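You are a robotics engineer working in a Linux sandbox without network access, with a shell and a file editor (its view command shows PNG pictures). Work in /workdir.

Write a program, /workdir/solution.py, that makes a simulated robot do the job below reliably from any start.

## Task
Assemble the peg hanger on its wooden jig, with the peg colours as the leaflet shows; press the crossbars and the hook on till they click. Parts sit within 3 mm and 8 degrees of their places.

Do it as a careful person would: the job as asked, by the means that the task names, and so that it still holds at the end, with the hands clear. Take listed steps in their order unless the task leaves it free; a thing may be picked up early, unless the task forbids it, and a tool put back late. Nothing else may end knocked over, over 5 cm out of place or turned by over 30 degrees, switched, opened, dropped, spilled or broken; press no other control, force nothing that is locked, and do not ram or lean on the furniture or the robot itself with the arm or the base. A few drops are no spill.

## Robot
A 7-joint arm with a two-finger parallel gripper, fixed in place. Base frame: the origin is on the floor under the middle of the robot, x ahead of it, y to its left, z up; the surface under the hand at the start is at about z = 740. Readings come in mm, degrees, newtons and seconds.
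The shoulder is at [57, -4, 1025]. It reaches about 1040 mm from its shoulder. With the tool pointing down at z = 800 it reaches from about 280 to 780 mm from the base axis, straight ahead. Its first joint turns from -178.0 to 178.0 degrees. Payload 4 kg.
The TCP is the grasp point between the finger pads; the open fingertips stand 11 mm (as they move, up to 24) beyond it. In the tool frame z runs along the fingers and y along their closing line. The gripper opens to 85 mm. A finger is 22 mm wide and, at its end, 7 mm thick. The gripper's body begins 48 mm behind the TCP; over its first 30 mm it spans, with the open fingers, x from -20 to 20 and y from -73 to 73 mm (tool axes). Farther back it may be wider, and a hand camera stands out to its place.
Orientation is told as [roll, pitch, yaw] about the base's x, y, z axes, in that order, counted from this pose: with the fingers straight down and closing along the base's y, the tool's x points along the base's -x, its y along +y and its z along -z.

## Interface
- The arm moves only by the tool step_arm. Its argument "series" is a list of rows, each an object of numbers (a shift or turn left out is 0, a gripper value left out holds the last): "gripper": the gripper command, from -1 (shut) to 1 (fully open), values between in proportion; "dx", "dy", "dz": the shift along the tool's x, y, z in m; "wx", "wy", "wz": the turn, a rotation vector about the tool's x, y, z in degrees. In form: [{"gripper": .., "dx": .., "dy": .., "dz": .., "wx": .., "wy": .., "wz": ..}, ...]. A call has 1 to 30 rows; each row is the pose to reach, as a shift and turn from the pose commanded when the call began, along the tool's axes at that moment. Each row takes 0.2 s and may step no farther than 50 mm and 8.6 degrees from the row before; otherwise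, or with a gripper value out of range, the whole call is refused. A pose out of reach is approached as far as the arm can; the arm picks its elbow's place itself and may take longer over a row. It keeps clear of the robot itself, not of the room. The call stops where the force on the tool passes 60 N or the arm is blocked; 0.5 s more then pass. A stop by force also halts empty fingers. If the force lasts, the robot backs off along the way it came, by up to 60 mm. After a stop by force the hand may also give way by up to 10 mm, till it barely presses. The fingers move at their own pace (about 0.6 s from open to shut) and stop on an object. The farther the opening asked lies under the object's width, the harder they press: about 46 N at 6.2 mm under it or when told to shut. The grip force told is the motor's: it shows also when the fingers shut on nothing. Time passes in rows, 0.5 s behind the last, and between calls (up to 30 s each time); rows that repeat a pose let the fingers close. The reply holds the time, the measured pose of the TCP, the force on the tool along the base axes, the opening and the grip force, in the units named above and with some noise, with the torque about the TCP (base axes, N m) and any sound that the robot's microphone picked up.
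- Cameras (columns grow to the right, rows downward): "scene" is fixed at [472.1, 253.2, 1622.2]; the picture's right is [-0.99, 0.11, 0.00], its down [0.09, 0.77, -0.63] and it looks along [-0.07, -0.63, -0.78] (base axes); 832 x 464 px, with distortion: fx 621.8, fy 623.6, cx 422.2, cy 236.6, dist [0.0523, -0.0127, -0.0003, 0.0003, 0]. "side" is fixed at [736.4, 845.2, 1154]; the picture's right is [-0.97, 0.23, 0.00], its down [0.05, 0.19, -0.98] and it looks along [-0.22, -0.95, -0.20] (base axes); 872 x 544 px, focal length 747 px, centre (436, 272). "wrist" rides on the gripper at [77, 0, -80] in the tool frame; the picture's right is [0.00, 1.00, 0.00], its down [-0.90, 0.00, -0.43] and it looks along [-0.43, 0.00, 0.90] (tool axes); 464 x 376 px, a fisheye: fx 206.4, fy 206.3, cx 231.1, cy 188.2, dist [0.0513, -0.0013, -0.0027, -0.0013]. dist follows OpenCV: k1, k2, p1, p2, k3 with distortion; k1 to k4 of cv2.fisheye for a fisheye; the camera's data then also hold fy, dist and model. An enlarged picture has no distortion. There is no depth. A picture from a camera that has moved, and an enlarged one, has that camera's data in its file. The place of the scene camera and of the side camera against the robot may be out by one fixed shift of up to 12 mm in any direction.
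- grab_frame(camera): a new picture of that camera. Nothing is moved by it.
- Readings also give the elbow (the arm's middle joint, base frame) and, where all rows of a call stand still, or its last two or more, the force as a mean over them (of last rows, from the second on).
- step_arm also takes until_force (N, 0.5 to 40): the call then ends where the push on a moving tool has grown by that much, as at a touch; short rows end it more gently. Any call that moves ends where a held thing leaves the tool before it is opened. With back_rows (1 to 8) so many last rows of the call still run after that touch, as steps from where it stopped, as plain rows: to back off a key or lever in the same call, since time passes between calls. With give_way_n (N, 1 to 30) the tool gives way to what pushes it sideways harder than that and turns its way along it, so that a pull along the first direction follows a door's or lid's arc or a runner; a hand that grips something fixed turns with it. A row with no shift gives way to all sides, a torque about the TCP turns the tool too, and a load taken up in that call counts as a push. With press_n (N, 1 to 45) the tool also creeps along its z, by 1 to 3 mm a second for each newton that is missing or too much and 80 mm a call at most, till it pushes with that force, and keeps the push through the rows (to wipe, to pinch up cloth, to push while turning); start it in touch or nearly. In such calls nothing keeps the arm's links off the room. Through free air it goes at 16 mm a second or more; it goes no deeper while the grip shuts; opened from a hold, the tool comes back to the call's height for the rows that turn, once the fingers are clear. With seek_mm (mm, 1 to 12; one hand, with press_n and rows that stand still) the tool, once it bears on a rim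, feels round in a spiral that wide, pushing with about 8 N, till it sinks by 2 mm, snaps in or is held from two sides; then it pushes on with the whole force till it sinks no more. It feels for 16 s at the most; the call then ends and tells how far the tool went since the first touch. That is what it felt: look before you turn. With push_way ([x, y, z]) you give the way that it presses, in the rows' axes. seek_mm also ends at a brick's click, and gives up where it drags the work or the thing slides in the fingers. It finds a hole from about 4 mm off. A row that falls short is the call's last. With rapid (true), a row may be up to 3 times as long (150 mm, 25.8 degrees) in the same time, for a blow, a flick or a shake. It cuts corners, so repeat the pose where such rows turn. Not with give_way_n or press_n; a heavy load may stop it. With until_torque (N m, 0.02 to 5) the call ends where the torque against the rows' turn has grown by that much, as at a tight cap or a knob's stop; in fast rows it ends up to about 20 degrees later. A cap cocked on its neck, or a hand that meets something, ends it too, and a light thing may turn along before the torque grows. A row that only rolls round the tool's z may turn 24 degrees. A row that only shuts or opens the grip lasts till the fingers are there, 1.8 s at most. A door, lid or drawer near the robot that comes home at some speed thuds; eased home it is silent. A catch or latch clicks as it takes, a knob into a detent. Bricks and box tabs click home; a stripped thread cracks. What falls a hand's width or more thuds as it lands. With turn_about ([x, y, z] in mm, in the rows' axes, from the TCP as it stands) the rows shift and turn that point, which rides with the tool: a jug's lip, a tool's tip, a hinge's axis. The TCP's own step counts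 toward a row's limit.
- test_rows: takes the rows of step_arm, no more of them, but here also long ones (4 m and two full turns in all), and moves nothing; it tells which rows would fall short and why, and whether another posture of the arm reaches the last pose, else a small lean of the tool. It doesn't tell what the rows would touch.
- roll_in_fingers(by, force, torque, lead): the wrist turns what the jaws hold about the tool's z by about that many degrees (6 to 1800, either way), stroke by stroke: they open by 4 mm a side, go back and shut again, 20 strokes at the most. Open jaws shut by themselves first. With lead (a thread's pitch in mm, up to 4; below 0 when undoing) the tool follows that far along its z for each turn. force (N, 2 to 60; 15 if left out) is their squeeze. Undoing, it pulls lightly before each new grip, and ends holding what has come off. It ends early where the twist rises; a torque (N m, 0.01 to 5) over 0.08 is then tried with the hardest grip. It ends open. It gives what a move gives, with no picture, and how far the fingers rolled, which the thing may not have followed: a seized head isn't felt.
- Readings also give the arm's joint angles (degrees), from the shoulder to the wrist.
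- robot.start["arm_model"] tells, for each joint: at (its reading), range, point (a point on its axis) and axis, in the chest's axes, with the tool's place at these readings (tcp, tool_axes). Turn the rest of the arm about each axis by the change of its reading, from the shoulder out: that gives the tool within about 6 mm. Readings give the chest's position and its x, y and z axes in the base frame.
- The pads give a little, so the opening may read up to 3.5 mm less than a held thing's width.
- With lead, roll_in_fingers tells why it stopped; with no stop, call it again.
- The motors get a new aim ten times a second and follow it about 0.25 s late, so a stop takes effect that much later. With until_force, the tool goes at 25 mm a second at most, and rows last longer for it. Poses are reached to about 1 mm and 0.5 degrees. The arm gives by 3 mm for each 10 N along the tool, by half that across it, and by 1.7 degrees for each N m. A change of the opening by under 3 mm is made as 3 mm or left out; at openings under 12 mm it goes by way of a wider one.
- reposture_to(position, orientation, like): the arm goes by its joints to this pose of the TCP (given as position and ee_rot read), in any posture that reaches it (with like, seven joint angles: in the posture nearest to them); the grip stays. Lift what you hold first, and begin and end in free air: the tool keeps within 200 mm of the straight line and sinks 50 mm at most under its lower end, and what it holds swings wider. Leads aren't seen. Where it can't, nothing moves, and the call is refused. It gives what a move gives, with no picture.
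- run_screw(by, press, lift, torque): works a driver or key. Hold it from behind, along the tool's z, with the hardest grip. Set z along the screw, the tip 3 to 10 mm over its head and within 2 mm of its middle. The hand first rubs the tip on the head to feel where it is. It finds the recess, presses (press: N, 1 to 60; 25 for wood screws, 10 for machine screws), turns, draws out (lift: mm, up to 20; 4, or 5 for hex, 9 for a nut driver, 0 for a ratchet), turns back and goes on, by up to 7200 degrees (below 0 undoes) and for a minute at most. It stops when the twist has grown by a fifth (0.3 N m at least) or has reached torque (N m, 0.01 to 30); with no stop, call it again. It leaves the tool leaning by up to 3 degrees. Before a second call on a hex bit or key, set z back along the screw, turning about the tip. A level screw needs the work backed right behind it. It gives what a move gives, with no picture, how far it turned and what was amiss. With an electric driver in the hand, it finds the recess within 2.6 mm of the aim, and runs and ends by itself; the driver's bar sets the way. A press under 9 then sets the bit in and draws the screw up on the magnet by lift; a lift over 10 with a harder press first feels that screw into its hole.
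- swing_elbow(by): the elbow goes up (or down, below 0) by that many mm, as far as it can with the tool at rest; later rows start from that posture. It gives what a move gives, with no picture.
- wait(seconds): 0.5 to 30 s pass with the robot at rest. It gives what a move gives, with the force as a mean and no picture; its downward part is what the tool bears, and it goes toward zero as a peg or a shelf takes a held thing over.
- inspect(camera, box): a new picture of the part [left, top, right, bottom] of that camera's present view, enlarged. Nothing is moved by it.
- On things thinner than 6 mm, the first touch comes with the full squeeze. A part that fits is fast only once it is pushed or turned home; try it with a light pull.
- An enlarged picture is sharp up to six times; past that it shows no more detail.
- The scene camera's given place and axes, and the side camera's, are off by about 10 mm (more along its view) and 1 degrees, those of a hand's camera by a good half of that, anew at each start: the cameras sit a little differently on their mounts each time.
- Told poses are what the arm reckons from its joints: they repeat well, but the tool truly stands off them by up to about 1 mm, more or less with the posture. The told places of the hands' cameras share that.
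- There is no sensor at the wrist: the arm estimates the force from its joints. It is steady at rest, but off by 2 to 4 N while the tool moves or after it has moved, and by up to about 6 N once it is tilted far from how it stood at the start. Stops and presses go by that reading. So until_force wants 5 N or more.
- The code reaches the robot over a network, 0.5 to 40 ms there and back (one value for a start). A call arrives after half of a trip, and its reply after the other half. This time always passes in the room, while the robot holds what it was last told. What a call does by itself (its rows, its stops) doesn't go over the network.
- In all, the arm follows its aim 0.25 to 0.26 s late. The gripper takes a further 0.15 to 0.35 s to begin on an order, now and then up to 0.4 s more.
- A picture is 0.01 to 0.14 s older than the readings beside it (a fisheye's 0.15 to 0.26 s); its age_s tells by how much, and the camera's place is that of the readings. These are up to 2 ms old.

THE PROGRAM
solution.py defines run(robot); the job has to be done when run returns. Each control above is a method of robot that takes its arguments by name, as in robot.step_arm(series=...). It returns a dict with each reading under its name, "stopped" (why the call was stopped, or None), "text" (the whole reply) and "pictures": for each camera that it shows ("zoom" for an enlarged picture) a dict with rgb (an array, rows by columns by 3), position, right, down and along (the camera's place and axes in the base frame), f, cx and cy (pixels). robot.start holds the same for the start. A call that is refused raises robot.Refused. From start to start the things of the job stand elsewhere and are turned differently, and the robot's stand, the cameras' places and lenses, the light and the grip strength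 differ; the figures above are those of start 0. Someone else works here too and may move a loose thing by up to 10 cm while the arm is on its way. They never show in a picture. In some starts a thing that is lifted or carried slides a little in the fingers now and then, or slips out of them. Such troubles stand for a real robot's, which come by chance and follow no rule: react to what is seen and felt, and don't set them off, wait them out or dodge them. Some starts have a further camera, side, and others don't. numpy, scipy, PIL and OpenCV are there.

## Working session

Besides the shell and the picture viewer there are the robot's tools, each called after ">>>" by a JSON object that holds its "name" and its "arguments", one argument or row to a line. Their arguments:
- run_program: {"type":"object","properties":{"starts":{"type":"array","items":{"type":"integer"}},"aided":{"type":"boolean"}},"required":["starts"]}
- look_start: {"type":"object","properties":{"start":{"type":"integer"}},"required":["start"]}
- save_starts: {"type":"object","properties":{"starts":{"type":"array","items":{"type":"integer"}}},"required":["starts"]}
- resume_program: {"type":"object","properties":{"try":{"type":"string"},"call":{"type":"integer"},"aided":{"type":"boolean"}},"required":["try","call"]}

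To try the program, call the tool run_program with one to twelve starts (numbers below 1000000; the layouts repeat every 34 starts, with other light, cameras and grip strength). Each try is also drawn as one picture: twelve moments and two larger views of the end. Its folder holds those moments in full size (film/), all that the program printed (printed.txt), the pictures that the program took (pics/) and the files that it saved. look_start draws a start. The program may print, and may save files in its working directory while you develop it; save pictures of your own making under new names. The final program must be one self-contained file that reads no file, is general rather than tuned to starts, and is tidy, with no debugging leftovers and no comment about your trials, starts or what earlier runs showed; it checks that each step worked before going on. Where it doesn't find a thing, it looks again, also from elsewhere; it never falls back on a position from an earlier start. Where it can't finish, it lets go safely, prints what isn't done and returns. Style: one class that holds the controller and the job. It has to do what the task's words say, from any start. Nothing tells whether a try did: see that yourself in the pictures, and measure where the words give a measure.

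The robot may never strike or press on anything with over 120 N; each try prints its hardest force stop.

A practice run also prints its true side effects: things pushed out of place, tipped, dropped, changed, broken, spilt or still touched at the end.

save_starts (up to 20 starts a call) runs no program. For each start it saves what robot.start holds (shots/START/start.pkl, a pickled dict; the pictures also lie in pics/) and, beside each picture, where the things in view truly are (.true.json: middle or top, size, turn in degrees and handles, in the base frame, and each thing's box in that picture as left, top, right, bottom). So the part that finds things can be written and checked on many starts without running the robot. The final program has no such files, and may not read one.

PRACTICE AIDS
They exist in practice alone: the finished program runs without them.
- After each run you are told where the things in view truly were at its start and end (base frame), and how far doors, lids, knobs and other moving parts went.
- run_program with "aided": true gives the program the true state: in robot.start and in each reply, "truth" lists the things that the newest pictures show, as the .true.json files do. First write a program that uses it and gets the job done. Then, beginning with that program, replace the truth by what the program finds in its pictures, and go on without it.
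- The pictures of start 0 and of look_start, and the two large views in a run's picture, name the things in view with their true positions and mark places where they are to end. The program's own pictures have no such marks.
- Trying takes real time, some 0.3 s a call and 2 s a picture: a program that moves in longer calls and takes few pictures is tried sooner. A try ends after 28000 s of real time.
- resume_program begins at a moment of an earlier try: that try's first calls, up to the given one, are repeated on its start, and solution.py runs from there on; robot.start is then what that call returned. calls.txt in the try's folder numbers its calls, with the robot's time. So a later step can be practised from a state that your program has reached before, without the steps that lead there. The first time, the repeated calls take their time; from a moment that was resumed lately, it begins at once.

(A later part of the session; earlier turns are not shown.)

View /workdir/v/a.png

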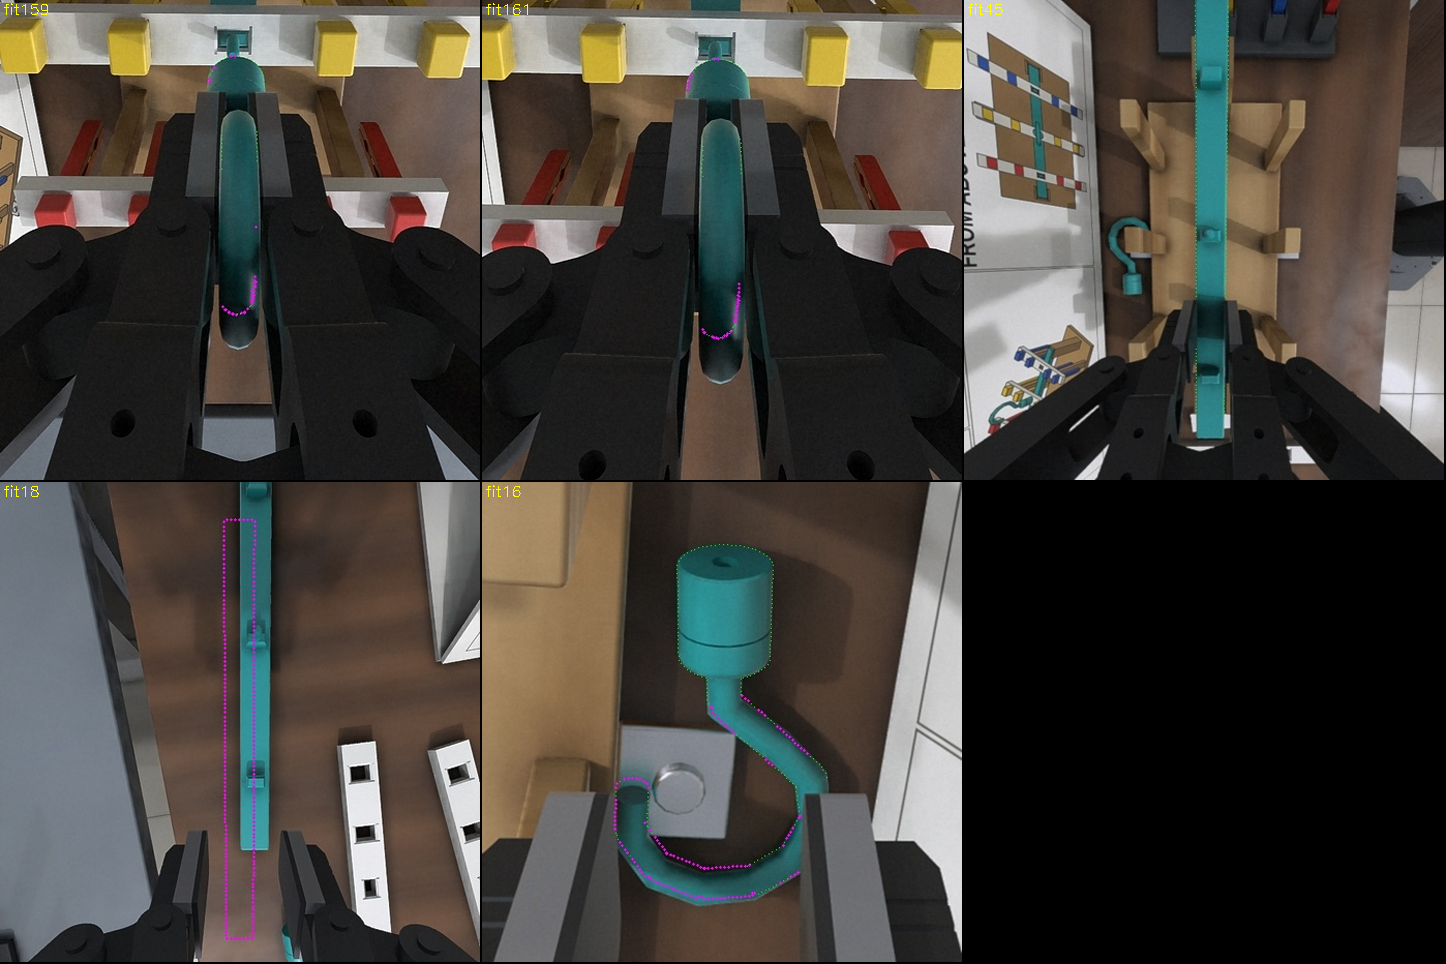

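```bash
cd /workdir && wc -l src/*.py && cat src/a_models.py
```

```text
  411 src/a_models.py
  188 src/b_move.py
  232 src/c_see.py
  210 src/d_survey.py
   94 src/e_plan.py
  319 src/f_handle.py
    4 src/z_end.py
 1458 total
"""Assembles the peg hanger on its wooden jig.

The hand camera is calibrated on the jig, and every part is measured by fitting its outline to
the pictures: where it lies, how it sits in the fingers and where it has ended up.
Lengths are in mm, angles in degrees, poses are 4 x 4 matrices.
"""
import itertools
import re
from types import SimpleNamespace

import cv2
import numpy as np
from numpy.linalg import inv, norm
from scipy.ndimage import gaussian_filter1d
from scipy.spatial.transform import Rotation

X, Y, Z = np.eye(3)


# ---------------------------------------------------------------------------------- geometry

def pose(at=(0, 0, 0), turn=(0, 0, 0)):
    """The pose with this origin and this rotation vector."""
    m = np.eye(4)
    m[:3, :3] = cv2.Rodrigues(np.radians(np.asarray(turn, float)))[0]
    m[:3, 3] = at
    return m


def frame(at, y, z):
    """The pose with this origin and z axis, and with its y axis as near to y as can be."""
    z = unit(z)
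    x = unit(np.cross(y, z))
    m = pose(at)
    m[:3, :3] = np.column_stack([x, np.cross(z, x), z])
    return m


def unit(v):
    return np.asarray(v, float) / (norm(v) + 1e-12)


def apply(m, points):
    return np.asarray(points, float) @ m[:3, :3].T + m[:3, 3]


def turn_of(m):
    return Rotation.from_matrix(m[:3, :3]).as_rotvec(degrees=True)


def nudged(m, step, pivot):
    """m shifted by step[:3] and turned by step[3:6] about the pivot."""
    return pose(pivot + step[:3], step[3:6]) @ pose(-pivot) @ m


def raised(m, height):
    return pose(Z * height) @ m


def backed(tool, distance):
    return tool @ pose(-Z * distance)


def upright(tool):
    return spun(tool[:3, 3], unit(np.cross(tool[:3, 2], -Z)) * slant(tool[:3, 2], -Z)) @ tool


def distance(a, b):
    return norm(a[:3, 3] - b[:3, 3])


def angle(a, b, about):
    return np.degrees(np.arctan2(np.cross(a, b) @ about, a @ b))


def slant(direction, reference=Z):
    return np.degrees(np.arccos(np.clip(direction @ reference, -1, 1)))


CORNERS = np.array(list(itertools.product((-1, 1), repeat=3)), float)


def block(x, y, z, bevel=0.0):
    """A box between these limits; a single number stands for plus and minus that much."""
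    limits = np.array([(-v, v) if np.isscalar(v) else sorted(v) for v in (x, y, z)], float)
    half, place = np.diff(limits)[:, 0] / 2, pose(limits.mean(1))
    points = np.vstack([CORNERS * (half - bevel * (1 - axis)) for axis in (X, Y, Z)])
    return SimpleNamespace(place=place, half=half, points=apply(place, np.unique(points, axis=0)))


def rod(start, end, radius, bevel=0.0):
    """A cylinder between two points of the xz plane."""
    start, end = np.array(start, float), np.array(end, float)
    place, reach = frame((start + end) / 2, Y, end - start), norm(end - start) / 2
    rings = {(radius, reach - bevel), (radius - bevel, reach)}
    points = [(r * np.cos(a), r * np.sin(a), side * h) for r, h in rings for side in (-1, 1)
              for a in np.radians(np.arange(0, 360, 15))]
    return SimpleNamespace(place=place, half=np.array([radius, radius, reach]),
                           points=apply(place, points))


def boxes(solids, m=np.eye(4), grow=0.0):
    """The solids' bounding boxes at pose m, a row each: middle, half sizes and the three axes."""
    rows = []
    for solid in solids:
        place = m @ solid.place
        rows.append(np.vstack([place[:3, 3], solid.half + grow, place[:3, :3].T]))
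    return np.array(rows).reshape(-1, 5, 3)


NO_BOXES = boxes([])


def moved(m, rows):
    return np.concatenate([apply(m, rows[:, :1]), rows[:, 1:2], rows[:, 2:] @ m[:3, :3].T], 1)


def corners(rows):
    return rows[:, :1] + (CORNERS * rows[:, 1:2]) @ rows[:, 2:]


def gap(first, second, most=25.0):
    """A lower bound of the distance between two sets of boxes; negative where they overlap."""
    spans = [np.einsum("ni,nij->nj", rows[:, 1], abs(rows[:, 2:])) for rows in (first, second)]
    apart = abs(first[:, None, 0] - second[None, :, 0]) - spans[0][:, None] - spans[1][None]
    i, j = np.nonzero(apart.max(2) < most)
    if not len(i):
        return most
    a, b = first[i], second[j]
    crossed = np.cross(a[:, 2:, None], b[:, None, 2:]).reshape(-1, 9, 3)
    axes = np.concatenate([a[:, 2:], b[:, 2:], crossed], 1)
    length = norm(axes, axis=2)
    room = abs(np.einsum("nkj,nj->nk", axes, a[:, 0] - b[:, 0]))
    for rows in (a, b):
        room -= np.einsum("nki,ni->nk", abs(axes @ rows[:, 2:].transpose(0, 2, 1)), rows[:, 1])
    room = np.where(length > 1e-3, room / np.maximum(length, 1e-3), -np.inf)
    return min(most, room.max(1).min())


def free_share(eye, points, rows):
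    """For each point, the share of the way from the eye to it that lies before the first box."""
    shares = np.ones(len(points))
    for middle, half, axes in zip(rows[:, 0], rows[:, 1], rows[:, 2:]):
        start, way = (axes @ (eye - middle))[:, None], axes @ (points - eye).T + 1e-9
        a, b = (-half[:, None] - start) / way, (half[:, None] - start) / way
        enter, leave = np.minimum(a, b).max(0), np.maximum(a, b).min(0)
        shares = np.where((enter < leave) & (enter > 0), np.minimum(shares, enter), shares)
    return shares


def grown(rows, margin):
    return rows + np.outer([0, 1, 0, 0, 0], np.full(3, margin))


def space(low, high, step=(2.5, 2.5, 4)):
    """A block of space, cut into cells."""
    return SimpleNamespace(origin=pose(low), step=np.array(step, float),
                           size=[int(n) + 1 for n in np.subtract(high, low) / step])


# ---------------------------------------------------------------------------------- the robot

TOOL_DOWN = np.diag([-1.0, 1, -1, 1])
MOUNT = frame((77, 0, -80), (-0.9029, 0, -0.4299), (-0.4299, 0, 0.9029))
HOME = pose((0, 190, 330), Z * 90) @ TOOL_DOWN
LOOKOUT = (400, 0, 330)
UPPER_ARM, FOREARM, HAND_LENGTH = 421.0, 314.5, 309.5
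PAD_WIDTH = 22.0
TABLE_HEIGHT = 740.0
HOVER, RELEASE, STRADDLE = 70.0, 8.0, 10.0
TRIES, SETBACKS = 6, 24
TILTS = (0, 4, -4, 10, -10, 20, -20, 32, -32, 42, -42, 48, -48, 54, -54, 60, -60)
SQUARE = [(0, 0)]
TWISTED = [(skew, lean) for skew in (0, -15, 15, -30, 30) for lean in (0, -4, 4, -10, 10, -18, 18)]


def tip_reach(opening):
    """How far the fingertips stand beyond the TCP."""
    return np.sqrt(57.15 ** 2 - (opening / 2 - 5.5) ** 2) - 33.1


def finger_boxes(opening):
    tip, face = tip_reach(opening), opening / 2
    solids = [block(20, max(68, min(face + 46, 73)), (-82, -48))]
    for side in (-1, 1):
        for width, inner, outer, near, far in ((11, 0, 7.5, 0, 38), (8, 7.5, 14.5, 6, 40),
                                               (19.5, 0.5, 31, 38, 58), (19.5, 0.5, 46, 52, 72)):
            limits = side * (face + inner), side * min(face + outer, 73)
            solids.append(block(width, limits, (tip - far, tip - near)))
    return boxes(solids)


HAND_BOXES = boxes([block(22, 46, (-105, -80)), block(41, 41, (-250, -102)),
                    block(58, 58, (-360, -250)), block((-58, -30), 18, (-124, -80)),
                    block((50, 107), 21, (-124, -79)), block((39, 90), 48, (-169, -139))])


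# ---------------------------------------------------------------------------------- the things

def shape(name, colour, solids, on=(), off=(), rests=(), variants=(), sites=(), **traits):
    """What is known of a kind of thing.

    on and off are points that do and don't show its colour, rests the ways that it comes to lie,
    variants the poses that look alike from afar, and sites the places where it can be gripped.
    rims are points on the edges of its holes, each paired with a point inside the hole.
    """
    points = np.vstack([solid.points for solid in solids])
    kind = SimpleNamespace(name=name, colour=colour, solids=solids, points=points,
                           boxes=boxes(solids), middle=(points.min(0) + points.max(0)) / 2,
                           on=np.array(on, float), off=np.array(off, float), sites=sites,
                           rests=[pose(turn=turn) for turn in rests or [(0, 0, 0)]],
                           variants=[np.eye(4), *variants], likes=[np.eye(4), pose(turn=Z * 180)],
                           rims=np.zeros((0, 2, 3)), top_edges_only=False, clicks=False,
                           small=False, slides=False, slack=4.5)
    vars(kind).update(traits)
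    return kind


def site(at, across, width, depth, cost=0.0, spare=10.0, most_tilt=90):
    """A grip about a point: the closing line, and how far the pads reach down past the point."""
    return SimpleNamespace(at=np.array(at, float), across=unit(across), width=width, depth=depth,
                           cost=cost, opening=width + spare, most_tilt=most_tilt)


def gripping(m, grip):
    """The tool pose for a grip on a thing at m.

    A grip is a site taken either way round, with the hand tilted about the closing line and, in
    a tight place, turned askew or leaning sideways.
    """
    site, tilt = grip.site, np.radians(max(abs(grip.tilt), 0.01))
    sign = -1 if grip.tilt < 0 else 1
    upright = frame(apply(m, site.at), m[:3, :3] @ site.across * grip.side, -Z)
    rise = max(0, (site.opening / 2 + 7.5) * np.sin(np.radians(abs(grip.lean))) - 0.5)
    upright = upright @ pose(-Z * rise, Z * grip.skew) @ pose(turn=X * grip.lean)
    chord = min(site.depth / (np.sin(tilt) * np.cos(tilt)), PAD_WIDTH / np.cos(tilt))
    corner = (-sign * (chord / 2 - site.depth * np.tan(tilt)), 0, site.depth)
    return (upright @ pose(corner, Y * grip.tilt)
            @ pose((sign * PAD_WIDTH / 2, 0, -tip_reach(site.width))))


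def held_by(tool, m, site):
    """The pose in the tool's frame that a thing at m takes when the pads shut on the site."""
    m = inv(tool) @ m
    at, across = apply(m, site.at), m[:3, :3] @ site.across
    across *= np.sign(across[1])
    return pose(-Y * at[1]) @ spun(at, unit(np.cross(across, Y)) * slant(across, Y)) @ m


def rested(kind, m, floor):
    """The pose nearest to m in which the thing lies on a floor of that height."""
    ups = [m[:3, :3] @ turn[:3, :3] @ rest[2, :3] for rest in kind.rests for turn in kind.likes]
    up = min(ups, key=slant)
    m = spun(apply(m, kind.middle), unit(np.cross(up, Z)) * slant(up)) @ m
    return raised(m, floor - apply(m, kind.points)[:, 2].min())


def spun(about, turn):
    return pose(about, turn) @ pose(-np.array(about, float))


def grid(xs, ys, zs):
    return list(itertools.product(xs, ys, zs))


BAR_PLACES = (75, 0, -75)
PEG_PLACES = (-68, -33, 33, 68)
CRADLE_FLOOR, SPINE_HEIGHT, BAR_HEIGHT, PEG_SHANK = 70.0, 10.0, 8.0, 57.0
BAR_REACH, POST = 85.0, 50.0

JIG = shape(
    "jig", "wood",
    [block(125.8, 60, (8, 8.1))]
    + [block((x - 7.9, x + 7.9), (y - 4.9, y + 4.9), (8, 80), 0.5)
       for x in BAR_PLACES for y in (-50.5, 50.5)]
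    + [block((side * 98.6, side * 119.2), 12.4, (8, 77.8)) for side in (-1, 1)],
    on=grid(range(-115, 116, 46), (-52, 0, 52), [8]),
    off=grid(range(-115, 116, 46), (-72, 72), [8]) + grid((-140, 140), (-45, 0, 45), [8]))
JIG_BOXES = np.vstack([JIG.boxes[1:7], boxes(
    [block(126, 60, (0, 8)), block(11.5, 83, (0, 4.5))]
    + [block((side * 98.5, side * 119.3), 12.5, (8, CRADLE_FLOOR)) for side in (-1, 1)]
    + [block((side * 98.5, side * 119.3), (edge * 8.3, edge * 12.5), (CRADLE_FLOOR, 78))
       for side in (-1, 1) for edge in (-1, 1)])])

TABLE, HANGER = boxes([block(900, 900, (-50, 0))]), boxes([block(125, 90, (0, 100))])

SOCKETS = grid((-60, -20, 20, 60), (-40, 0, 40), [6])
RACK = shape(
    "rack", "pegs", [block((x - 8, x + 8), (y - 6, y + 6), (63, 72), 0.6) for x, y, _ in SOCKETS],
    on=[(x, y, 70) for x, y, _ in SOCKETS], off=grid((-40, 0, 40), (-20, 20), [70]))
RACK_BOXES = boxes([block(80, (-100, 60), (0, 6))]
                   + [block((x - 9, x + 9), (y - 8, y + 8), (6, 31)) for x, y, _ in SOCKETS])

LEAFLET = shape(
    "leaflet", "white", [block(210, (-0.1, 0), (0, 305))],
    on=grid(np.linspace(-205, 205, 15), [0], [4.6]),
    off=grid(range(-200, 201, 50), [7], [0.6]) + grid((-216, -221, 216, 221), [0], [4.6]),
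    rests=[(30, 0, 0)], middle=np.zeros(3))
PANEL_MIDDLE, PANEL_SCALE = np.array([-101, 0, 45]), 0.41

SPINE = shape(
    "spine", "teal",
    [block(115, 8, (0, SPINE_HEIGHT), 0.3), rod((0, 0, 17), (0, 0, 29), 2, 0.6)]
    + [block((x - 3, x + 3), 5, (9, 17.5), 0.6) for x in BAR_PLACES],
    on=grid(np.linspace(-110, 110, 12), [0], [8]),
    off=grid(range(-100, 101, 50), (-16, 16), [8]) + grid((-123, 123), (-3, 0, 3), [8]),
    rests=[(0, 0, 0), (90, 0, 0), (-90, 0, 0)],
    top_edges_only=True, entry=8.0,
    variants=[spun((0, 0, 7), X * roll) for roll in (90, -90)],
    sites=[site((x, 0, 5), Y, 16, 3, abs(x) / 8) for x in (0, -25, 25, -50, 50, -75, 75)])

CROSSBAR = shape(
    "crossbar", "white", [block(85, 9.5, (0, BAR_HEIGHT))],
    on=grid((-80, 80, -56, 56, -46, 46, -21, 21, -12, 12), [0], [7]),
    off=grid(range(-70, 71, 35), (-16, 16), [7]) + grid((-92, 92, *PEG_PLACES), [0], [7]),
    rims=np.array([[(x + side * (half - inset), y, BAR_HEIGHT) for inset in (0, 1)]
                   for x, half in [(0, 6), *zip(PEG_PLACES, [4.6] * 4)]
                   for side in (-1, 1) for y in np.linspace(-3, 3, 6)]),
    top_edges_only=True, entry=19.0, clicks=True, shoulder=BAR_HEIGHT,
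    sites=[site((x, 0, 4), Y, 19, 2, abs(x) / 2) for x in (0, -20, 20, -50, 50)])


def peg_shape(colour):
    shank = block(5.2, 4, (0, PEG_SHANK + 1))
    shank.points = np.array(grid((-5.2, 5.2), (-4, 4), (6, PEG_SHANK + 1))
                            + grid((-3.1, 3.1), (-4, 4), [0]))
    return shape(
        colour + " peg", colour, [block(8, 6, (PEG_SHANK, 66), 0.7), shank],
        on=grid([0], [0], (62, 30, 54, 46, 38)),
        off=grid((-14, 14), [0], [62]) + grid([0], (-13, 13), [62]),
        rests=[(0, 0, 0), (-88, 0, 0), (0, 87, 0)], entry=PEG_SHANK, slack=24.0,
        small=True, slides=True,
        variants=[spun((0, 0, 33), Z * turn) for turn in (90, 45, -45)],
        sites=[site(Z * 61.5, Y, 12, 2.5, 0, 9, 20), site(Z * 61.5, X, 16, 2.5, 10, 9, 20),
               site(Z * 61.5, Y, 12, 6.5, 12, 9), site(Z * 61.5, X, 16, 4.5, 14, 9),
               site(Z * 33, Z, 66, 3, 50, 10, 10)]
        + [site(Z * z, across, width, 3, 30, 12, 32) for z in (12, 26, 40)
           for across, width in ((Y, 8), (X, 10.4))])


RING, RING_RADIUS, WIRE_RADIUS = Z * 51.5, 18.0, 3.0


def ring_ray(degrees):
    return X * np.sin(np.radians(degrees)) + Z * np.cos(np.radians(degrees))


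WIRE = [Z * 17, Z * 27] + [RING + RING_RADIUS * ring_ray(a) for a in np.linspace(-115, 110, 8)]
HOOK = shape(
    "hook", "teal",
    [rod((0, 0, 0), (0, 0, 18), 8, 0.3)]
    + [rod(a, b, WIRE_RADIUS) for a, b in zip(WIRE, WIRE[1:])],
    on=[Z * 9, WIRE[5], Z * 3, Z * 15, (WIRE[1] + WIRE[2]) / 2] + WIRE[1:],
    off=[RING, RING + 8 * Z, RING - 8 * X, Z * -7, Z * 80, (13, 0, 29), (-14, 0, 23)],
    rests=[(0, 0, 0), (95, 0, 0), (-95, 0, 0)], likes=[np.eye(4)], entry=11.0, clicks=True,
    small=True, shoulder=18.0,
    sites=[site(Z * 10, X, 16, 6), site(Z * 17, X, 16, 7, 2), site(Z * 24, Y, 6, 4.5, 0, 16)]
    + [site((0, y, 10), X, 16, 3, 25 + 3 * abs(y), 8, 10) for y in (0, -2.5, 2.5, -4, 4)]
    + [site(RING + 15.6 * ring_ray(a), ring_ray(a), 11, depth, 20 - depth, 8, 32)
       for a in range(-75, 76, 15) for depth in (2.4, 5)])
PEGS = {colour: peg_shape(colour) for colour in ("red", "yellow", "blue")}
PARTS = {kind.name: (kind, count) for kind, count
         in [(CROSSBAR, 3), (SPINE, 1), (HOOK, 1)] + [(peg, 4) for peg in PEGS.values()]}

# How far a pose may be off, in shifts and turns, for a thing that lies flat and for any other.
RESTING, LOOSE = (4, 4, 0.05, 0.1, 0.1, 5), (3, 3, 2, 5, 5, 5)
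SEATED, IN_JIG = (0.5, 0.5, 3, 1, 1, 3), (1.5, 1.5, 0.05, 0.1, 0.1, 0.6)
IN_FINGERS, SLID = (1.5, 0.5, 2, 0.7, 4, 0.7), (4, 0.5, 4, 2, 8, 2)
GAUGED = (1, 0.5, 0.03, 0.7, 1.5, 0.7)


def Thing(kind, m, spread):
    return SimpleNamespace(kind=kind, pose=m, spread=spread, seated=False)


def room_to_hanger(thing):
    return gap(moved(thing.pose, thing.kind.boxes), HANGER)


def white_balance(rgb):
    """The gains that take out colour cast and dimness, if the brightest thing in view is white."""
    pixels = rgb.reshape(-1, 3)
    pixels = pixels[pixels.max(1) < 250]
    level = pixels.min(1)
    white = np.median(pixels[level >= np.percentile(level, 92)], axis=0)
    return np.float32(np.clip(white.mean() / white, 0.8, 1.25) * np.clip(195 / white.mean(), 0.9, 2))


def colour_map(rgb, colour):
    """How much each pixel looks like that colour, from 0 to 1."""
    if colour == "pegs":
        return np.max([colour_map(rgb, name) for name in PEGS], axis=0)
    r, g, b = cv2.split(cv2.GaussianBlur(rgb, (0, 0), 0.7))
    top = np.maximum(np.maximum(r, g), b) + 12
    if colour == "white":
        low = np.minimum(np.minimum(r, g), b)
        return np.clip((low / max(np.percentile(low, 99), 150) - 0.35) / 0.45, 0, 1)
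    if colour == "wood":
        return np.clip((g - b - abs(r + b - 2 * g) / 2 - 8) / 20, 0, 1)
    lead, low, high = {
        "teal": (np.minimum(g, b) - r - abs(g - b), 0.12, 0.36),
        "red": (r - np.maximum(g, b) - 1.5 * abs(g - b), 0.08, 0.26),
        "yellow": (g - b - 1.3 * abs(r - g), 0.04, 0.18),
        "blue": (b - np.maximum(r, g), 0.08, 0.26),
        "brown": (r - b, 0.10, 0.22)}[colour]
    return np.clip((lead / top - low) / (high - low), 0, 1)


class Trouble(Exception):
    """A step did not go as planned."""
```

```bash
cd /workdir && cat src/b_move.py src/c_see.py
```

```text
class Assembler:
    """The controller of the arm, and the job that it does.

    Poses are kept in the jig's frame: its origin is on the table under the middle of the jig,
    x runs to the left along the spine and y toward the robot.
    """

    def __init__(self, robot):
        self.robot, self.mount, self.balance = robot, MOUNT, np.ones(3, np.float32)
        self.origin = pose(Z * TABLE_HEIGHT)
        joints = robot.start["arm_model"]["point"]
        self.shoulder = np.add(robot.start["chest position"], (*joints[0][:2], joints[1][2]))
        self.fixtures, self.things, self.failed_grips = {}, [], []
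        self.table = self.leaflet = self.rack = self.held = self.grip = None
        self.clicked, self.held_width, self.idle_push = False, 0.0, 0.0
        self.note(robot.start)
        self.aim = self.tool

    # ------------------------------------------------------------------------------ moving

    def note(self, reply):
        """Takes over the readings of a reply."""
        tool = pose(reply["position"])
        tool[:3, :3] = Rotation.from_euler("xyz", reply["ee_rot"], degrees=True).as_matrix()
        self.tool = inv(self.origin) @ tool @ TOOL_DOWN
        self.joints, self.opening = reply["joint angles"], reply["opening"]
        self.push = reply["wrist_force"][2]
        for sound in re.findall("snap|click|pop", str(reply.get("heard"))):
            self.clicked = sound != "pop"
        return reply["stopped"]

    def step(self, poses, opening=None, **options):
        """Leads the tool through the poses; tells why it was stopped, if it was.

        Rows count from the pose last commanded, which is kept track of as the aim.
        """
        for first in range(0, len(poses), 24):
            rows = []
            for m in poses[first:first + 24]:
                local = inv(self.aim) @ m
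                values = [*local[:3, 3] / 1000, *turn_of(local)]
                rows.append(dict(zip(("dx", "dy", "dz", "wx", "wy", "wz"), map(float, values))))
                if opening is not None:
                    rows[-1]["gripper"] = float(np.clip(opening / 42.5 - 1, -1, 1))
            stopped, self.aim = self.note(self.robot.step_arm(series=rows, **options)), m
            if stopped or distance(self.tool, m) > 45:
                self.aim = self.tool
                return stopped or "out of reach"
        return None

    def move(self, poses, opening=None):
        """Moves through free air and learns from where the arm comes to rest.

        A large error is a lasting offset of the aim, a small one mostly the joints' friction.
        """
        stopped = self.step(poses + poses[-1:] * 2, opening)
        if stopped:
            raise Trouble(f"the arm was stopped on its way ({stopped})")
        error = np.append(self.tool[:3, 3] - self.aim[:3, 3], turn_of(self.tool @ inv(self.aim)))
        gains = np.clip(abs(error) / (1.6, 1.6, 1.6, 1, 1, 1), 0.35, 1)
        self.aim, self.idle_push = nudged(self.aim, gains * error, self.aim[:3, 3]), self.push

    def posture(self, tool):
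        """The arm at a tool pose, elbow up: its bearing and span, and the wrist's three joints."""
        tool = self.origin @ tool
        line = tool[:3, 3] - tool[:3, 2] * HAND_LENGTH - self.shoulder
        span = norm(line)
        along = (UPPER_ARM ** 2 - FOREARM ** 2 + span ** 2) / (2 * span)
        up = unit(Z * span ** 2 - line * line[2]) * np.sqrt(max(UPPER_ARM ** 2 - along ** 2, 0))
        forearm = unit(line * (1 - along / span) - up)
        bend_axis = forearm @ tool[:3, :2]
        return SimpleNamespace(bearing=np.degrees(np.arctan2(line[1], line[0])), span=span,
                               twist=slant(unit(np.cross(forearm, tool[:3, 2])), unit(np.cross(Z, line))),
                               bend=slant(forearm, tool[:3, 2]),
                               roll=np.degrees(np.arctan2(bend_axis[1], bend_axis[0])))

    def reaches(self, tool):
        arm = self.posture(tool)
        return arm.span < 727 and arm.twist < 100 and 27 < arm.bend < 112 and abs(arm.roll) < 165

    def drawn_in(self, tool):
        """The tool pose, shifted toward the robot as far as the arm needs."""
        inward = unit((apply(inv(self.origin), self.shoulder) - tool[:3, 3]) * (1, 1, 0))
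        while self.posture(tool).span > 720 and norm((self.origin @ tool)[:2, 3]) > 350:
            tool = pose(inward * 10) @ tool
        return tool

    def line(self, start, end, stride=42.0):
        """Poses from start to end, turning the way round that the last joint allows."""
        leans = [unit(np.cross(-Z, m[:3, 2])) * slant(m[:3, 2], -Z) for m in (start, end)]
        yaws = [angle(Y, (pose(turn=-lean) @ m)[:3, 1], Z) for lean, m in zip(leans, (start, end))]
        arms = [self.posture(m) for m in (start, end)]
        turn = yaws[1] - yaws[0]
        allowed = arms[1].roll + arms[1].bearing - arms[0].roll - arms[0].bearing
        if norm(turn_of(inv(start) @ end)) < 10:
            allowed = 0
        turn += 360 * round((allowed - turn) / 360)
        count = max(distance(start, end) / stride,
                    (abs(turn) + norm(leans[1] - leans[0])) / min(7.0, stride / 3))
        return [pose(start[:3, 3] * (1 - t) + end[:3, 3] * t, leans[0] * (1 - t) + leans[1] * t)
                @ pose(turn=Z * (yaws[0] + turn * t)) @ TOOL_DOWN
                for t in np.linspace(0, 1, int(count) + 2)[1:]]

    def obstacles(self, *but):
        things = [moved(thing.pose, thing.kind.boxes) for thing in self.things
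                  if not any(thing is other for other in (self.held, *but))]
        return np.vstack([NO_BOXES, *self.fixtures.values(), *things])

    def body(self, opening):
        """The hand with what it holds, as boxes in the tool's frame."""
        held = moved(self.grip, self.held.kind.boxes) if self.held else NO_BOXES
        return np.vstack([HAND_BOXES, finger_boxes(opening), held])

    def travel(self, target, opening=None):
        """Takes the hand up, over everything and down to a pose in free air."""
        body, obstacles = self.body(max(self.opening, opening or 0)), self.obstacles()
        headroom = 15 + max([95] + [apply(thing.pose, thing.kind.points)[:, 2].max()
                                    for thing in self.things if thing is not self.held])

        def aloft(tool, shift=(0, 0, 0)):
            lowest = corners(moved(tool, body))[..., 2].min()
            return self.drawn_in(pose(shift) @ raised(tool, max(0, headroom - lowest)))

        def path(stops, stride):
            return [m for a, b in zip([self.aim] + stops, stops) if not np.allclose(a, b)
                    for m in self.line(a, b, stride)]

        def room(poses):
            return min([12] + [gap(moved(m, body), obstacles) for m in poses])

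        def merit(stops):
            poses = path(stops, 18)
            return min(enough, room(poses)) - 4 * any(self.posture(m).bend < 25 for m in poses)

        if distance(self.aim, target) < 3 and norm(turn_of(inv(self.aim) @ target)) < 3:
            return self.move([target], opening)
        if gap(moved(target, self.body(opening or self.opening)), obstacles) < -2:
            raise Trouble("no room for the hand")
        if self.awkward() and distance(self.aim, HOME) > 10:
            self.move(path([aloft(self.aim), pose(HOME[:3, 3] - self.aim[:3, 3]) @ self.aim], 42))
            self.straighten(HOME)
        up, over = aloft(self.aim), aloft(target)
        routes = [[up, over, target]] + [
            [up, aloft(upright(up), shift), aloft(upright(over), shift), over, target]
            for shift in ((0, 0, 0), (0, 0, 40), (0, 70, 20), (0, 150, 50), (80, 150, 50))]
        enough = room([self.aim, target]) - 1
        route = max(routes, key=merit)
        if room(path(route, 18)) < min(enough, 1):
            raise Trouble("no free way for the hand")
        self.move(path(route, 42) + [target], opening)
        if distance(self.tool, target) > 2:
            self.settle(target)

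    def settle(self, target, tolerance=2.0):
        """Moves straight to a pose nearby, and again if the error is beyond the tolerance."""
        for _ in range(3):
            self.move(self.line(self.aim, target, 20))
            if distance(self.tool, target) + norm(turn_of(inv(self.tool) @ target)) < tolerance:
                return
        if distance(self.tool, target) > max(2.5, tolerance):
            raise Trouble("the arm does not reach its aim")

    def feel(self, *legs):
        """Moves slowly along legs, each a pose and a stride; tells whether something was met."""
        poses = [self.aim]
        for target, stride in legs:
            poses += self.line(poses[-1], target, stride)
        stopped = self.step(poses[1:] + [target] * 2, until_force=8)
        return bool(stopped) or distance(self.tool, target) > 2.2

    def set_fingers(self, opening):
        self.step([self.aim] * 3, opening)

    def awkward(self):
        """Whether the elbow has swung far aside or the wrist has flipped over."""
        return (abs(self.joints[2]) > 60 or min(self.joints[1], self.joints[5]) < 0
                or abs(self.joints[6] - self.posture(self.tool).roll) > 70)

    def straighten(self, target):
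        """Goes to a pose in free air by the joints, into the plain posture."""
        arm, goal = self.posture(target), self.origin @ target @ TOOL_DOWN
        self.note(self.robot.reposture_to(
            position=goal[:3, 3].tolist(),
            orientation=Rotation.from_matrix(goal[:3, :3]).as_euler("xyz", degrees=True).tolist(),
            like=[float(v) for v in (arm.bearing, 25, 0, 70, 0, arm.bend, arm.roll)]))
        self.aim = self.tool

    # ------------------------------------------------------------------------------ seeing

    def view_of(self, picture, on_hand=True):
        """A picture with its camera; a hand picture keeps the pose of the tool instead."""
        camera = inv(self.origin) @ frame(picture["position"], picture["down"], picture["along"])
        view = SimpleNamespace(rgb=picture["rgb"] * self.balance, f=picture["f"], maps={},
                               centre=np.array([picture["cx"], picture["cy"]]), camera=camera,
                               tool=None, opening=self.opening)
        if on_hand:
            view.tool = camera @ inv(MOUNT)
            view.tool[:3, 3] = self.tool[:3, 3]
        return view

    def camera_of(self, view):
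        return view.camera if view.tool is None else view.tool @ self.mount

    @staticmethod
    def pixels(view, seen):
        """Where points given in the camera's frame fall in the picture."""
        return seen[..., :2] / np.maximum(seen[..., 2:], 1) * view.f + view.centre

    @staticmethod
    def coloured(view, colour):
        if colour not in view.maps:
            view.maps[colour] = colour_map(view.rgb, colour)
        return view.maps[colour]

    def look(self, points, margin=8.0):
        """An enlarged hand picture that takes in these points and a margin round them."""
        lens = self.robot.start["pictures"]["wrist"]
        height, width = lens["rgb"].shape[:2]
        points = (np.asarray(points)[:, None] + CORNERS * margin).reshape(-1, 3)
        seen = apply(inv(self.tool @ self.mount), points)
        off_axis = np.maximum(norm(seen[:, :2], axis=1), 1e-6)
        theta = np.minimum(np.arctan2(off_axis, seen[:, 2]), np.radians(50))
        spots = seen[:, :2] * (lens["f"] * theta * (1 + lens["dist"][0] * theta ** 2)
                               / off_axis)[:, None] + (lens["cx"], lens["cy"])
        middle, half = (spots.min(0) + spots.max(0)) / 2, np.maximum(np.ptp(spots, axis=0) / 2, 30)
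        box = np.clip([*(middle - half), *(middle + half)], 0, [width, height] * 2)
        reply = self.robot.inspect(camera="wrist", box=[int(v) for v in box])
        return self.view_of(reply["pictures"]["zoom"])

    def outline(self, kind, m, view, screens):
        """Points on the thing's visible outline, their pixels and their outward directions."""
        camera = self.camera_of(view)
        to_camera = inv(camera) @ m
        pieces = []
        for solid in kind.solids:
            points, seen = solid.points, apply(to_camera, solid.points)
            if seen[:, 2].min() < 20:
                continue
            spots = self.pixels(view, seen)
            order = cv2.convexHull(spots.astype(np.float32), returnPoints=False)[:, 0]
            sides = np.roll(spots[order], -1, 0) - spots[order]
            lengths = norm(sides, axis=1) + 1e-9
            outward = sides[:, ::-1] * (1, -1) / lengths[:, None]
            marks = np.arange(1.0, lengths.sum(), max(4.0, lengths.sum() / 400))
            side = np.searchsorted(np.cumsum(lengths), marks)
            if kind.top_edges_only:
                axis = abs(m[2, :3]).argmax()
                on_top = (points[order, axis] - solid.place[axis, 3]) * m[2, axis] > 0
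                wanted = (on_top & np.roll(on_top, -1))[side]
                marks, side = marks[wanted], side[wanted]
            share = ((marks - np.cumsum(lengths)[side]) / lengths[side] + 1)[:, None]
            samples = points[order][side] * (1 - share) + points[np.roll(order, -1)][side] * share
            pieces.append((samples, outward[side], outward, (outward * spots[order]).sum(1)))
        if not pieces:
            return np.zeros((0, 3)), np.zeros((0, 2)), np.zeros((0, 2))
        points, normals = (np.vstack([piece[k] for piece in pieces]) for k in (0, 1))
        spots = self.pixels(view, apply(to_camera, points))
        outer = np.all([((spots + 2 * normals) @ outward.T - offsets).max(1) > 0
                        for _, _, outward, offsets in pieces], axis=0)
        rims = apply(to_camera, kind.rims)
        near = np.diff(norm(rims, axis=2))[:, 0] > 0.04
        ways = np.diff(self.pixels(view, rims[near]), axis=1)[:, 0]
        points = np.vstack([points[outer], kind.rims[near, 0]])
        normals = np.vstack([normals[outer], ways / norm(ways, axis=1, keepdims=True)])
        spots = self.pixels(view, apply(to_camera, points))
        keep = ((spots > 4) & (spots < np.array(view.rgb.shape[1::-1]) - 5)).all(1)
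        if view.tool is not None:
            screens = np.vstack([screens, moved(view.tool, finger_boxes(view.opening))])
        eye, places = camera[:3, 3], apply(m, points)
        keep &= (1 - free_share(eye, places, screens)) * norm(places - eye, axis=1) < 2.5
        if kind is CROSSBAR:  # White doesn't show in front of the leaflet.
            keep &= free_share(eye, eye + 5 * (places - eye), self.fixtures["leaflet"][:1]) == 1
        return points[keep], spots[keep], normals[keep]

    def edges(self, view, colour, spots, normals, reach):
        """Looks across an outline for the edge where the colour ends; gives offset and success."""
        steps = np.arange(-reach - 4, reach + 4.1, 0.5, dtype=np.float32)
        across = spots[:, None] + normals[:, None] * steps[:, None]
        along = (normals[:, ::-1] * (1, -1))[:, None]

        def profile(image):
            return sum(cv2.remap(image, (across + k * along).astype(np.float32), None,
                                 cv2.INTER_LINEAR, borderMode=cv2.BORDER_REPLICATE)
                       for k in (-1.5, 0, 1.5)) / 3

        slope = 2 * norm(gaussian_filter1d(profile(view.rgb), 1.6, axis=1, order=1), axis=2)
        share = profile(self.coloured(view, colour))
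        drop = share[:, 2:-14] - share[:, 14:-2]
        before, peak, after = slope[:, 7:-9], slope[:, 8:-8], slope[:, 9:-7]
        is_edge = (peak >= before) & (peak > after) & (peak > 3) & (drop > 0.15)
        merit = is_edge * np.sqrt(peak) * drop * (1 - 0.5 * abs(steps[8:-8]) / reach)
        best = np.arange(len(spots)), merit.argmax(1)
        bend = np.minimum(before[best] - 2 * peak[best] + after[best], -1e-6)
        return steps[8:-8][best[1]] + (before[best] - after[best]) / (4 * bend), merit[best] > 0

    def fit(self, kind, guess, views, spread, screens, reach=5.0, axes=np.eye(4), calibrate=False):
        """Fits the thing's outline to the views; gives its pose and how well they bear it out.

        That support is the share of the outline that lies on edges, in the weakest direction.
        spread tells how far the guess may be off, in shifts and turns along the given axes.
        With calibrate, the camera's place on the hand is fitted too.
        """
        local, mount = inv(axes) @ guess, self.mount
        pivot = apply(local, kind.middle)
        spread = np.array([*spread, 0.3] + [6, 6, 6, 0.7, 0.7, 0.7] * calibrate, float)

        def place(x):
            if calibrate:
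                self.mount = mount @ pose(x[7:10], x[10:])
            return axes @ nudged(local, x, pivot)

        def misses(x, found):
            m = place(x)
            return np.concatenate([
                ((self.pixels(view, apply(inv(self.camera_of(view)) @ m, points)) - targets)
                 * normals).sum(1) + x[6] for view, points, targets, normals, _ in found])

        x, support = np.zeros(len(spread)), 0.0
        for span in np.geomspace(reach, 0.6, 3 + int(np.log2(reach))):
            m, found, total = place(x), [], np.eye(2)
            for view in views:
                points, spots, normals = self.outline(kind, m, view, screens)
                if len(points) < 8:
                    continue
                scale = view.f / np.median(apply(inv(self.camera_of(view)) @ m, points)[:, 2])
                offsets, good = self.edges(view, kind.colour, spots, normals,
                                           int(max(3, span * scale)))
                targets = spots + normals * offsets[:, None]
                found.append((view, points[good], targets[good], normals[good],
                              np.full(good.sum(), max(scale, 2.5))))
                total += normals.T @ normals
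            if sum(len(entry[1]) for entry in found) < 15:
                return place(np.zeros(len(spread))), 0.0
            scales = np.concatenate([entry[4] for entry in found])
            for width in (span / 2, span / 4, span / 4):
                miss = misses(x, found)
                slopes = np.column_stack([(misses(x + 0.01 * step, found) - miss) / 0.01
                                          for step in np.eye(len(x))])
                weights = 1 / (1 + (miss / scales / width) ** 2) / (0.4 * scales) ** 2
                x -= np.linalg.solve((slopes.T * weights) @ slopes + np.diag(spread ** -2),
                                     (slopes.T * weights) @ miss + x / spread ** 2)
            borne = np.vstack([entry[3] for entry in found])[abs(misses(x, found)) < 0.5 * scales]
            support = np.linalg.eigvals(inv(total) @ borne.T @ borne).real.min()
        return place(x), support

    def screen(self, views, screens, decoys=NO_BOXES):
        """Notes for each pixel the height below which the screens hide what lies there.

        Pixels that show a decoy, which has the colour that is sought, tell nothing at all.
        """
        for view in views:
            camera, size = self.camera_of(view), view.rgb.shape[1::-1]
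            columns, rows = np.meshgrid(*(np.linspace(1, n - 2, n // 3) for n in size))
            rays = np.dstack([(np.dstack([columns, rows]) - view.centre) / view.f, rows * 0 + 1])
            eye, ends = camera[:3, 3], apply(camera, 3000 * rays.reshape(-1, 3))
            fingers = NO_BOXES if view.tool is None else moved(view.tool, finger_boxes(view.opening))
            shares = free_share(eye, ends, np.vstack([grown(screens, 1.5), fingers]))
            heights = np.where(shares < 1, eye[2] + shares * (ends[:, 2] - eye[2]), -100)
            heights[free_share(eye, ends, grown(decoys, 1.5)) < 1] = 1000
            view.floor = cv2.resize(np.float32(heights.reshape(rows.shape)), size,
                                    interpolation=cv2.INTER_NEAREST)

    def evidence(self, views, colour, area):
        """For each cell of an area, the share of the views reaching it that show that colour."""
        votes, voters = np.zeros((2, *area.size[::-1]), np.float32)
        for view in views:
            lens = np.array([[view.f, 0, view.centre[0]], [0, view.f, view.centre[1]], [0, 0, 1]])
            cells = lens @ (inv(self.camera_of(view)) @ area.origin)[:3] * (*area.step, 1)
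            for level in range(area.size[2]):
                clear = np.float32(view.floor < area.origin[2, 3] + level * area.step[2] + 4)
                plane = np.column_stack([cells[:, :2], cells[:, 3] + level * cells[:, 2]])
                for layer, total in ((self.coloured(view, colour) * clear, votes), (clear, voters)):
                    total[level] += cv2.warpPerspective(layer, plane, tuple(area.size[:2]),
                                                        flags=cv2.INTER_LINEAR | cv2.WARP_INVERSE_MAP)
        return votes / np.maximum(voters, min(len(views), 1.6))

    @staticmethod
    def best_match(kind, volume, area, turns):
        """The pose at which the thing's colour pattern fits the evidence best, and its score.

        turns lists orientations, each with a handicap; lying on the table earns a small bonus.
        """
        cells = np.argwhere(volume > 0.55)[:, ::-1]
        cells = cells[::max(1, len(cells) // 30000)]
        limit = np.array(area.size) - 1

        def sample(spots):
            inside = np.clip(spots, 0, limit)
            return volume[inside[..., 2], inside[..., 1], inside[..., 0]]

        best = -1.0, None
        for turn, handicap in turns:
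            on, off = (np.rint(apply(turn, points - kind.on[0]) / area.step).astype(int)
                       for points in (kind.on, kind.off))
            left = cells[sample(cells + on[1]) > 0.3]
            left = left[sample(left + on[-1]) > 0.2]
            if not len(left):
                continue
            scores = (sample(left[:, None] + on).mean(1) - 0.7 * sample(left[:, None] + off).mean(1)
                      - handicap)
            lowest = left[:, 2] * area.step[2] + apply(turn, kind.points - kind.on[0])[:, 2].min()
            scores -= 0.06 * (lowest > 9) + 0.03 * np.maximum(-lowest - 4, 0)
            k = scores.argmax()
            if scores[k] > best[0]:
                best = scores[k], area.origin @ pose(left[k] * area.step) @ turn @ pose(-kind.on[0])
        return best

    @staticmethod
    def turns_of(kind, leans=(0,)):
        """The orientations in which to search for a thing."""
        long_axis = np.eye(3)[np.ptp(kind.points, axis=0).argmax()]
        turns = []
        for rest in kind.rests:
            hinge = unit(np.cross(apply(rest, long_axis), Z))
            for lean in leans if hinge.any() else (0,):
                turns += [(pose(turn=Z * yaw) @ pose(turn=hinge * lean) @ rest, 0.08 * (lean != 0))
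                          for yaw in range(0, 360, 5)]
        return turns
```

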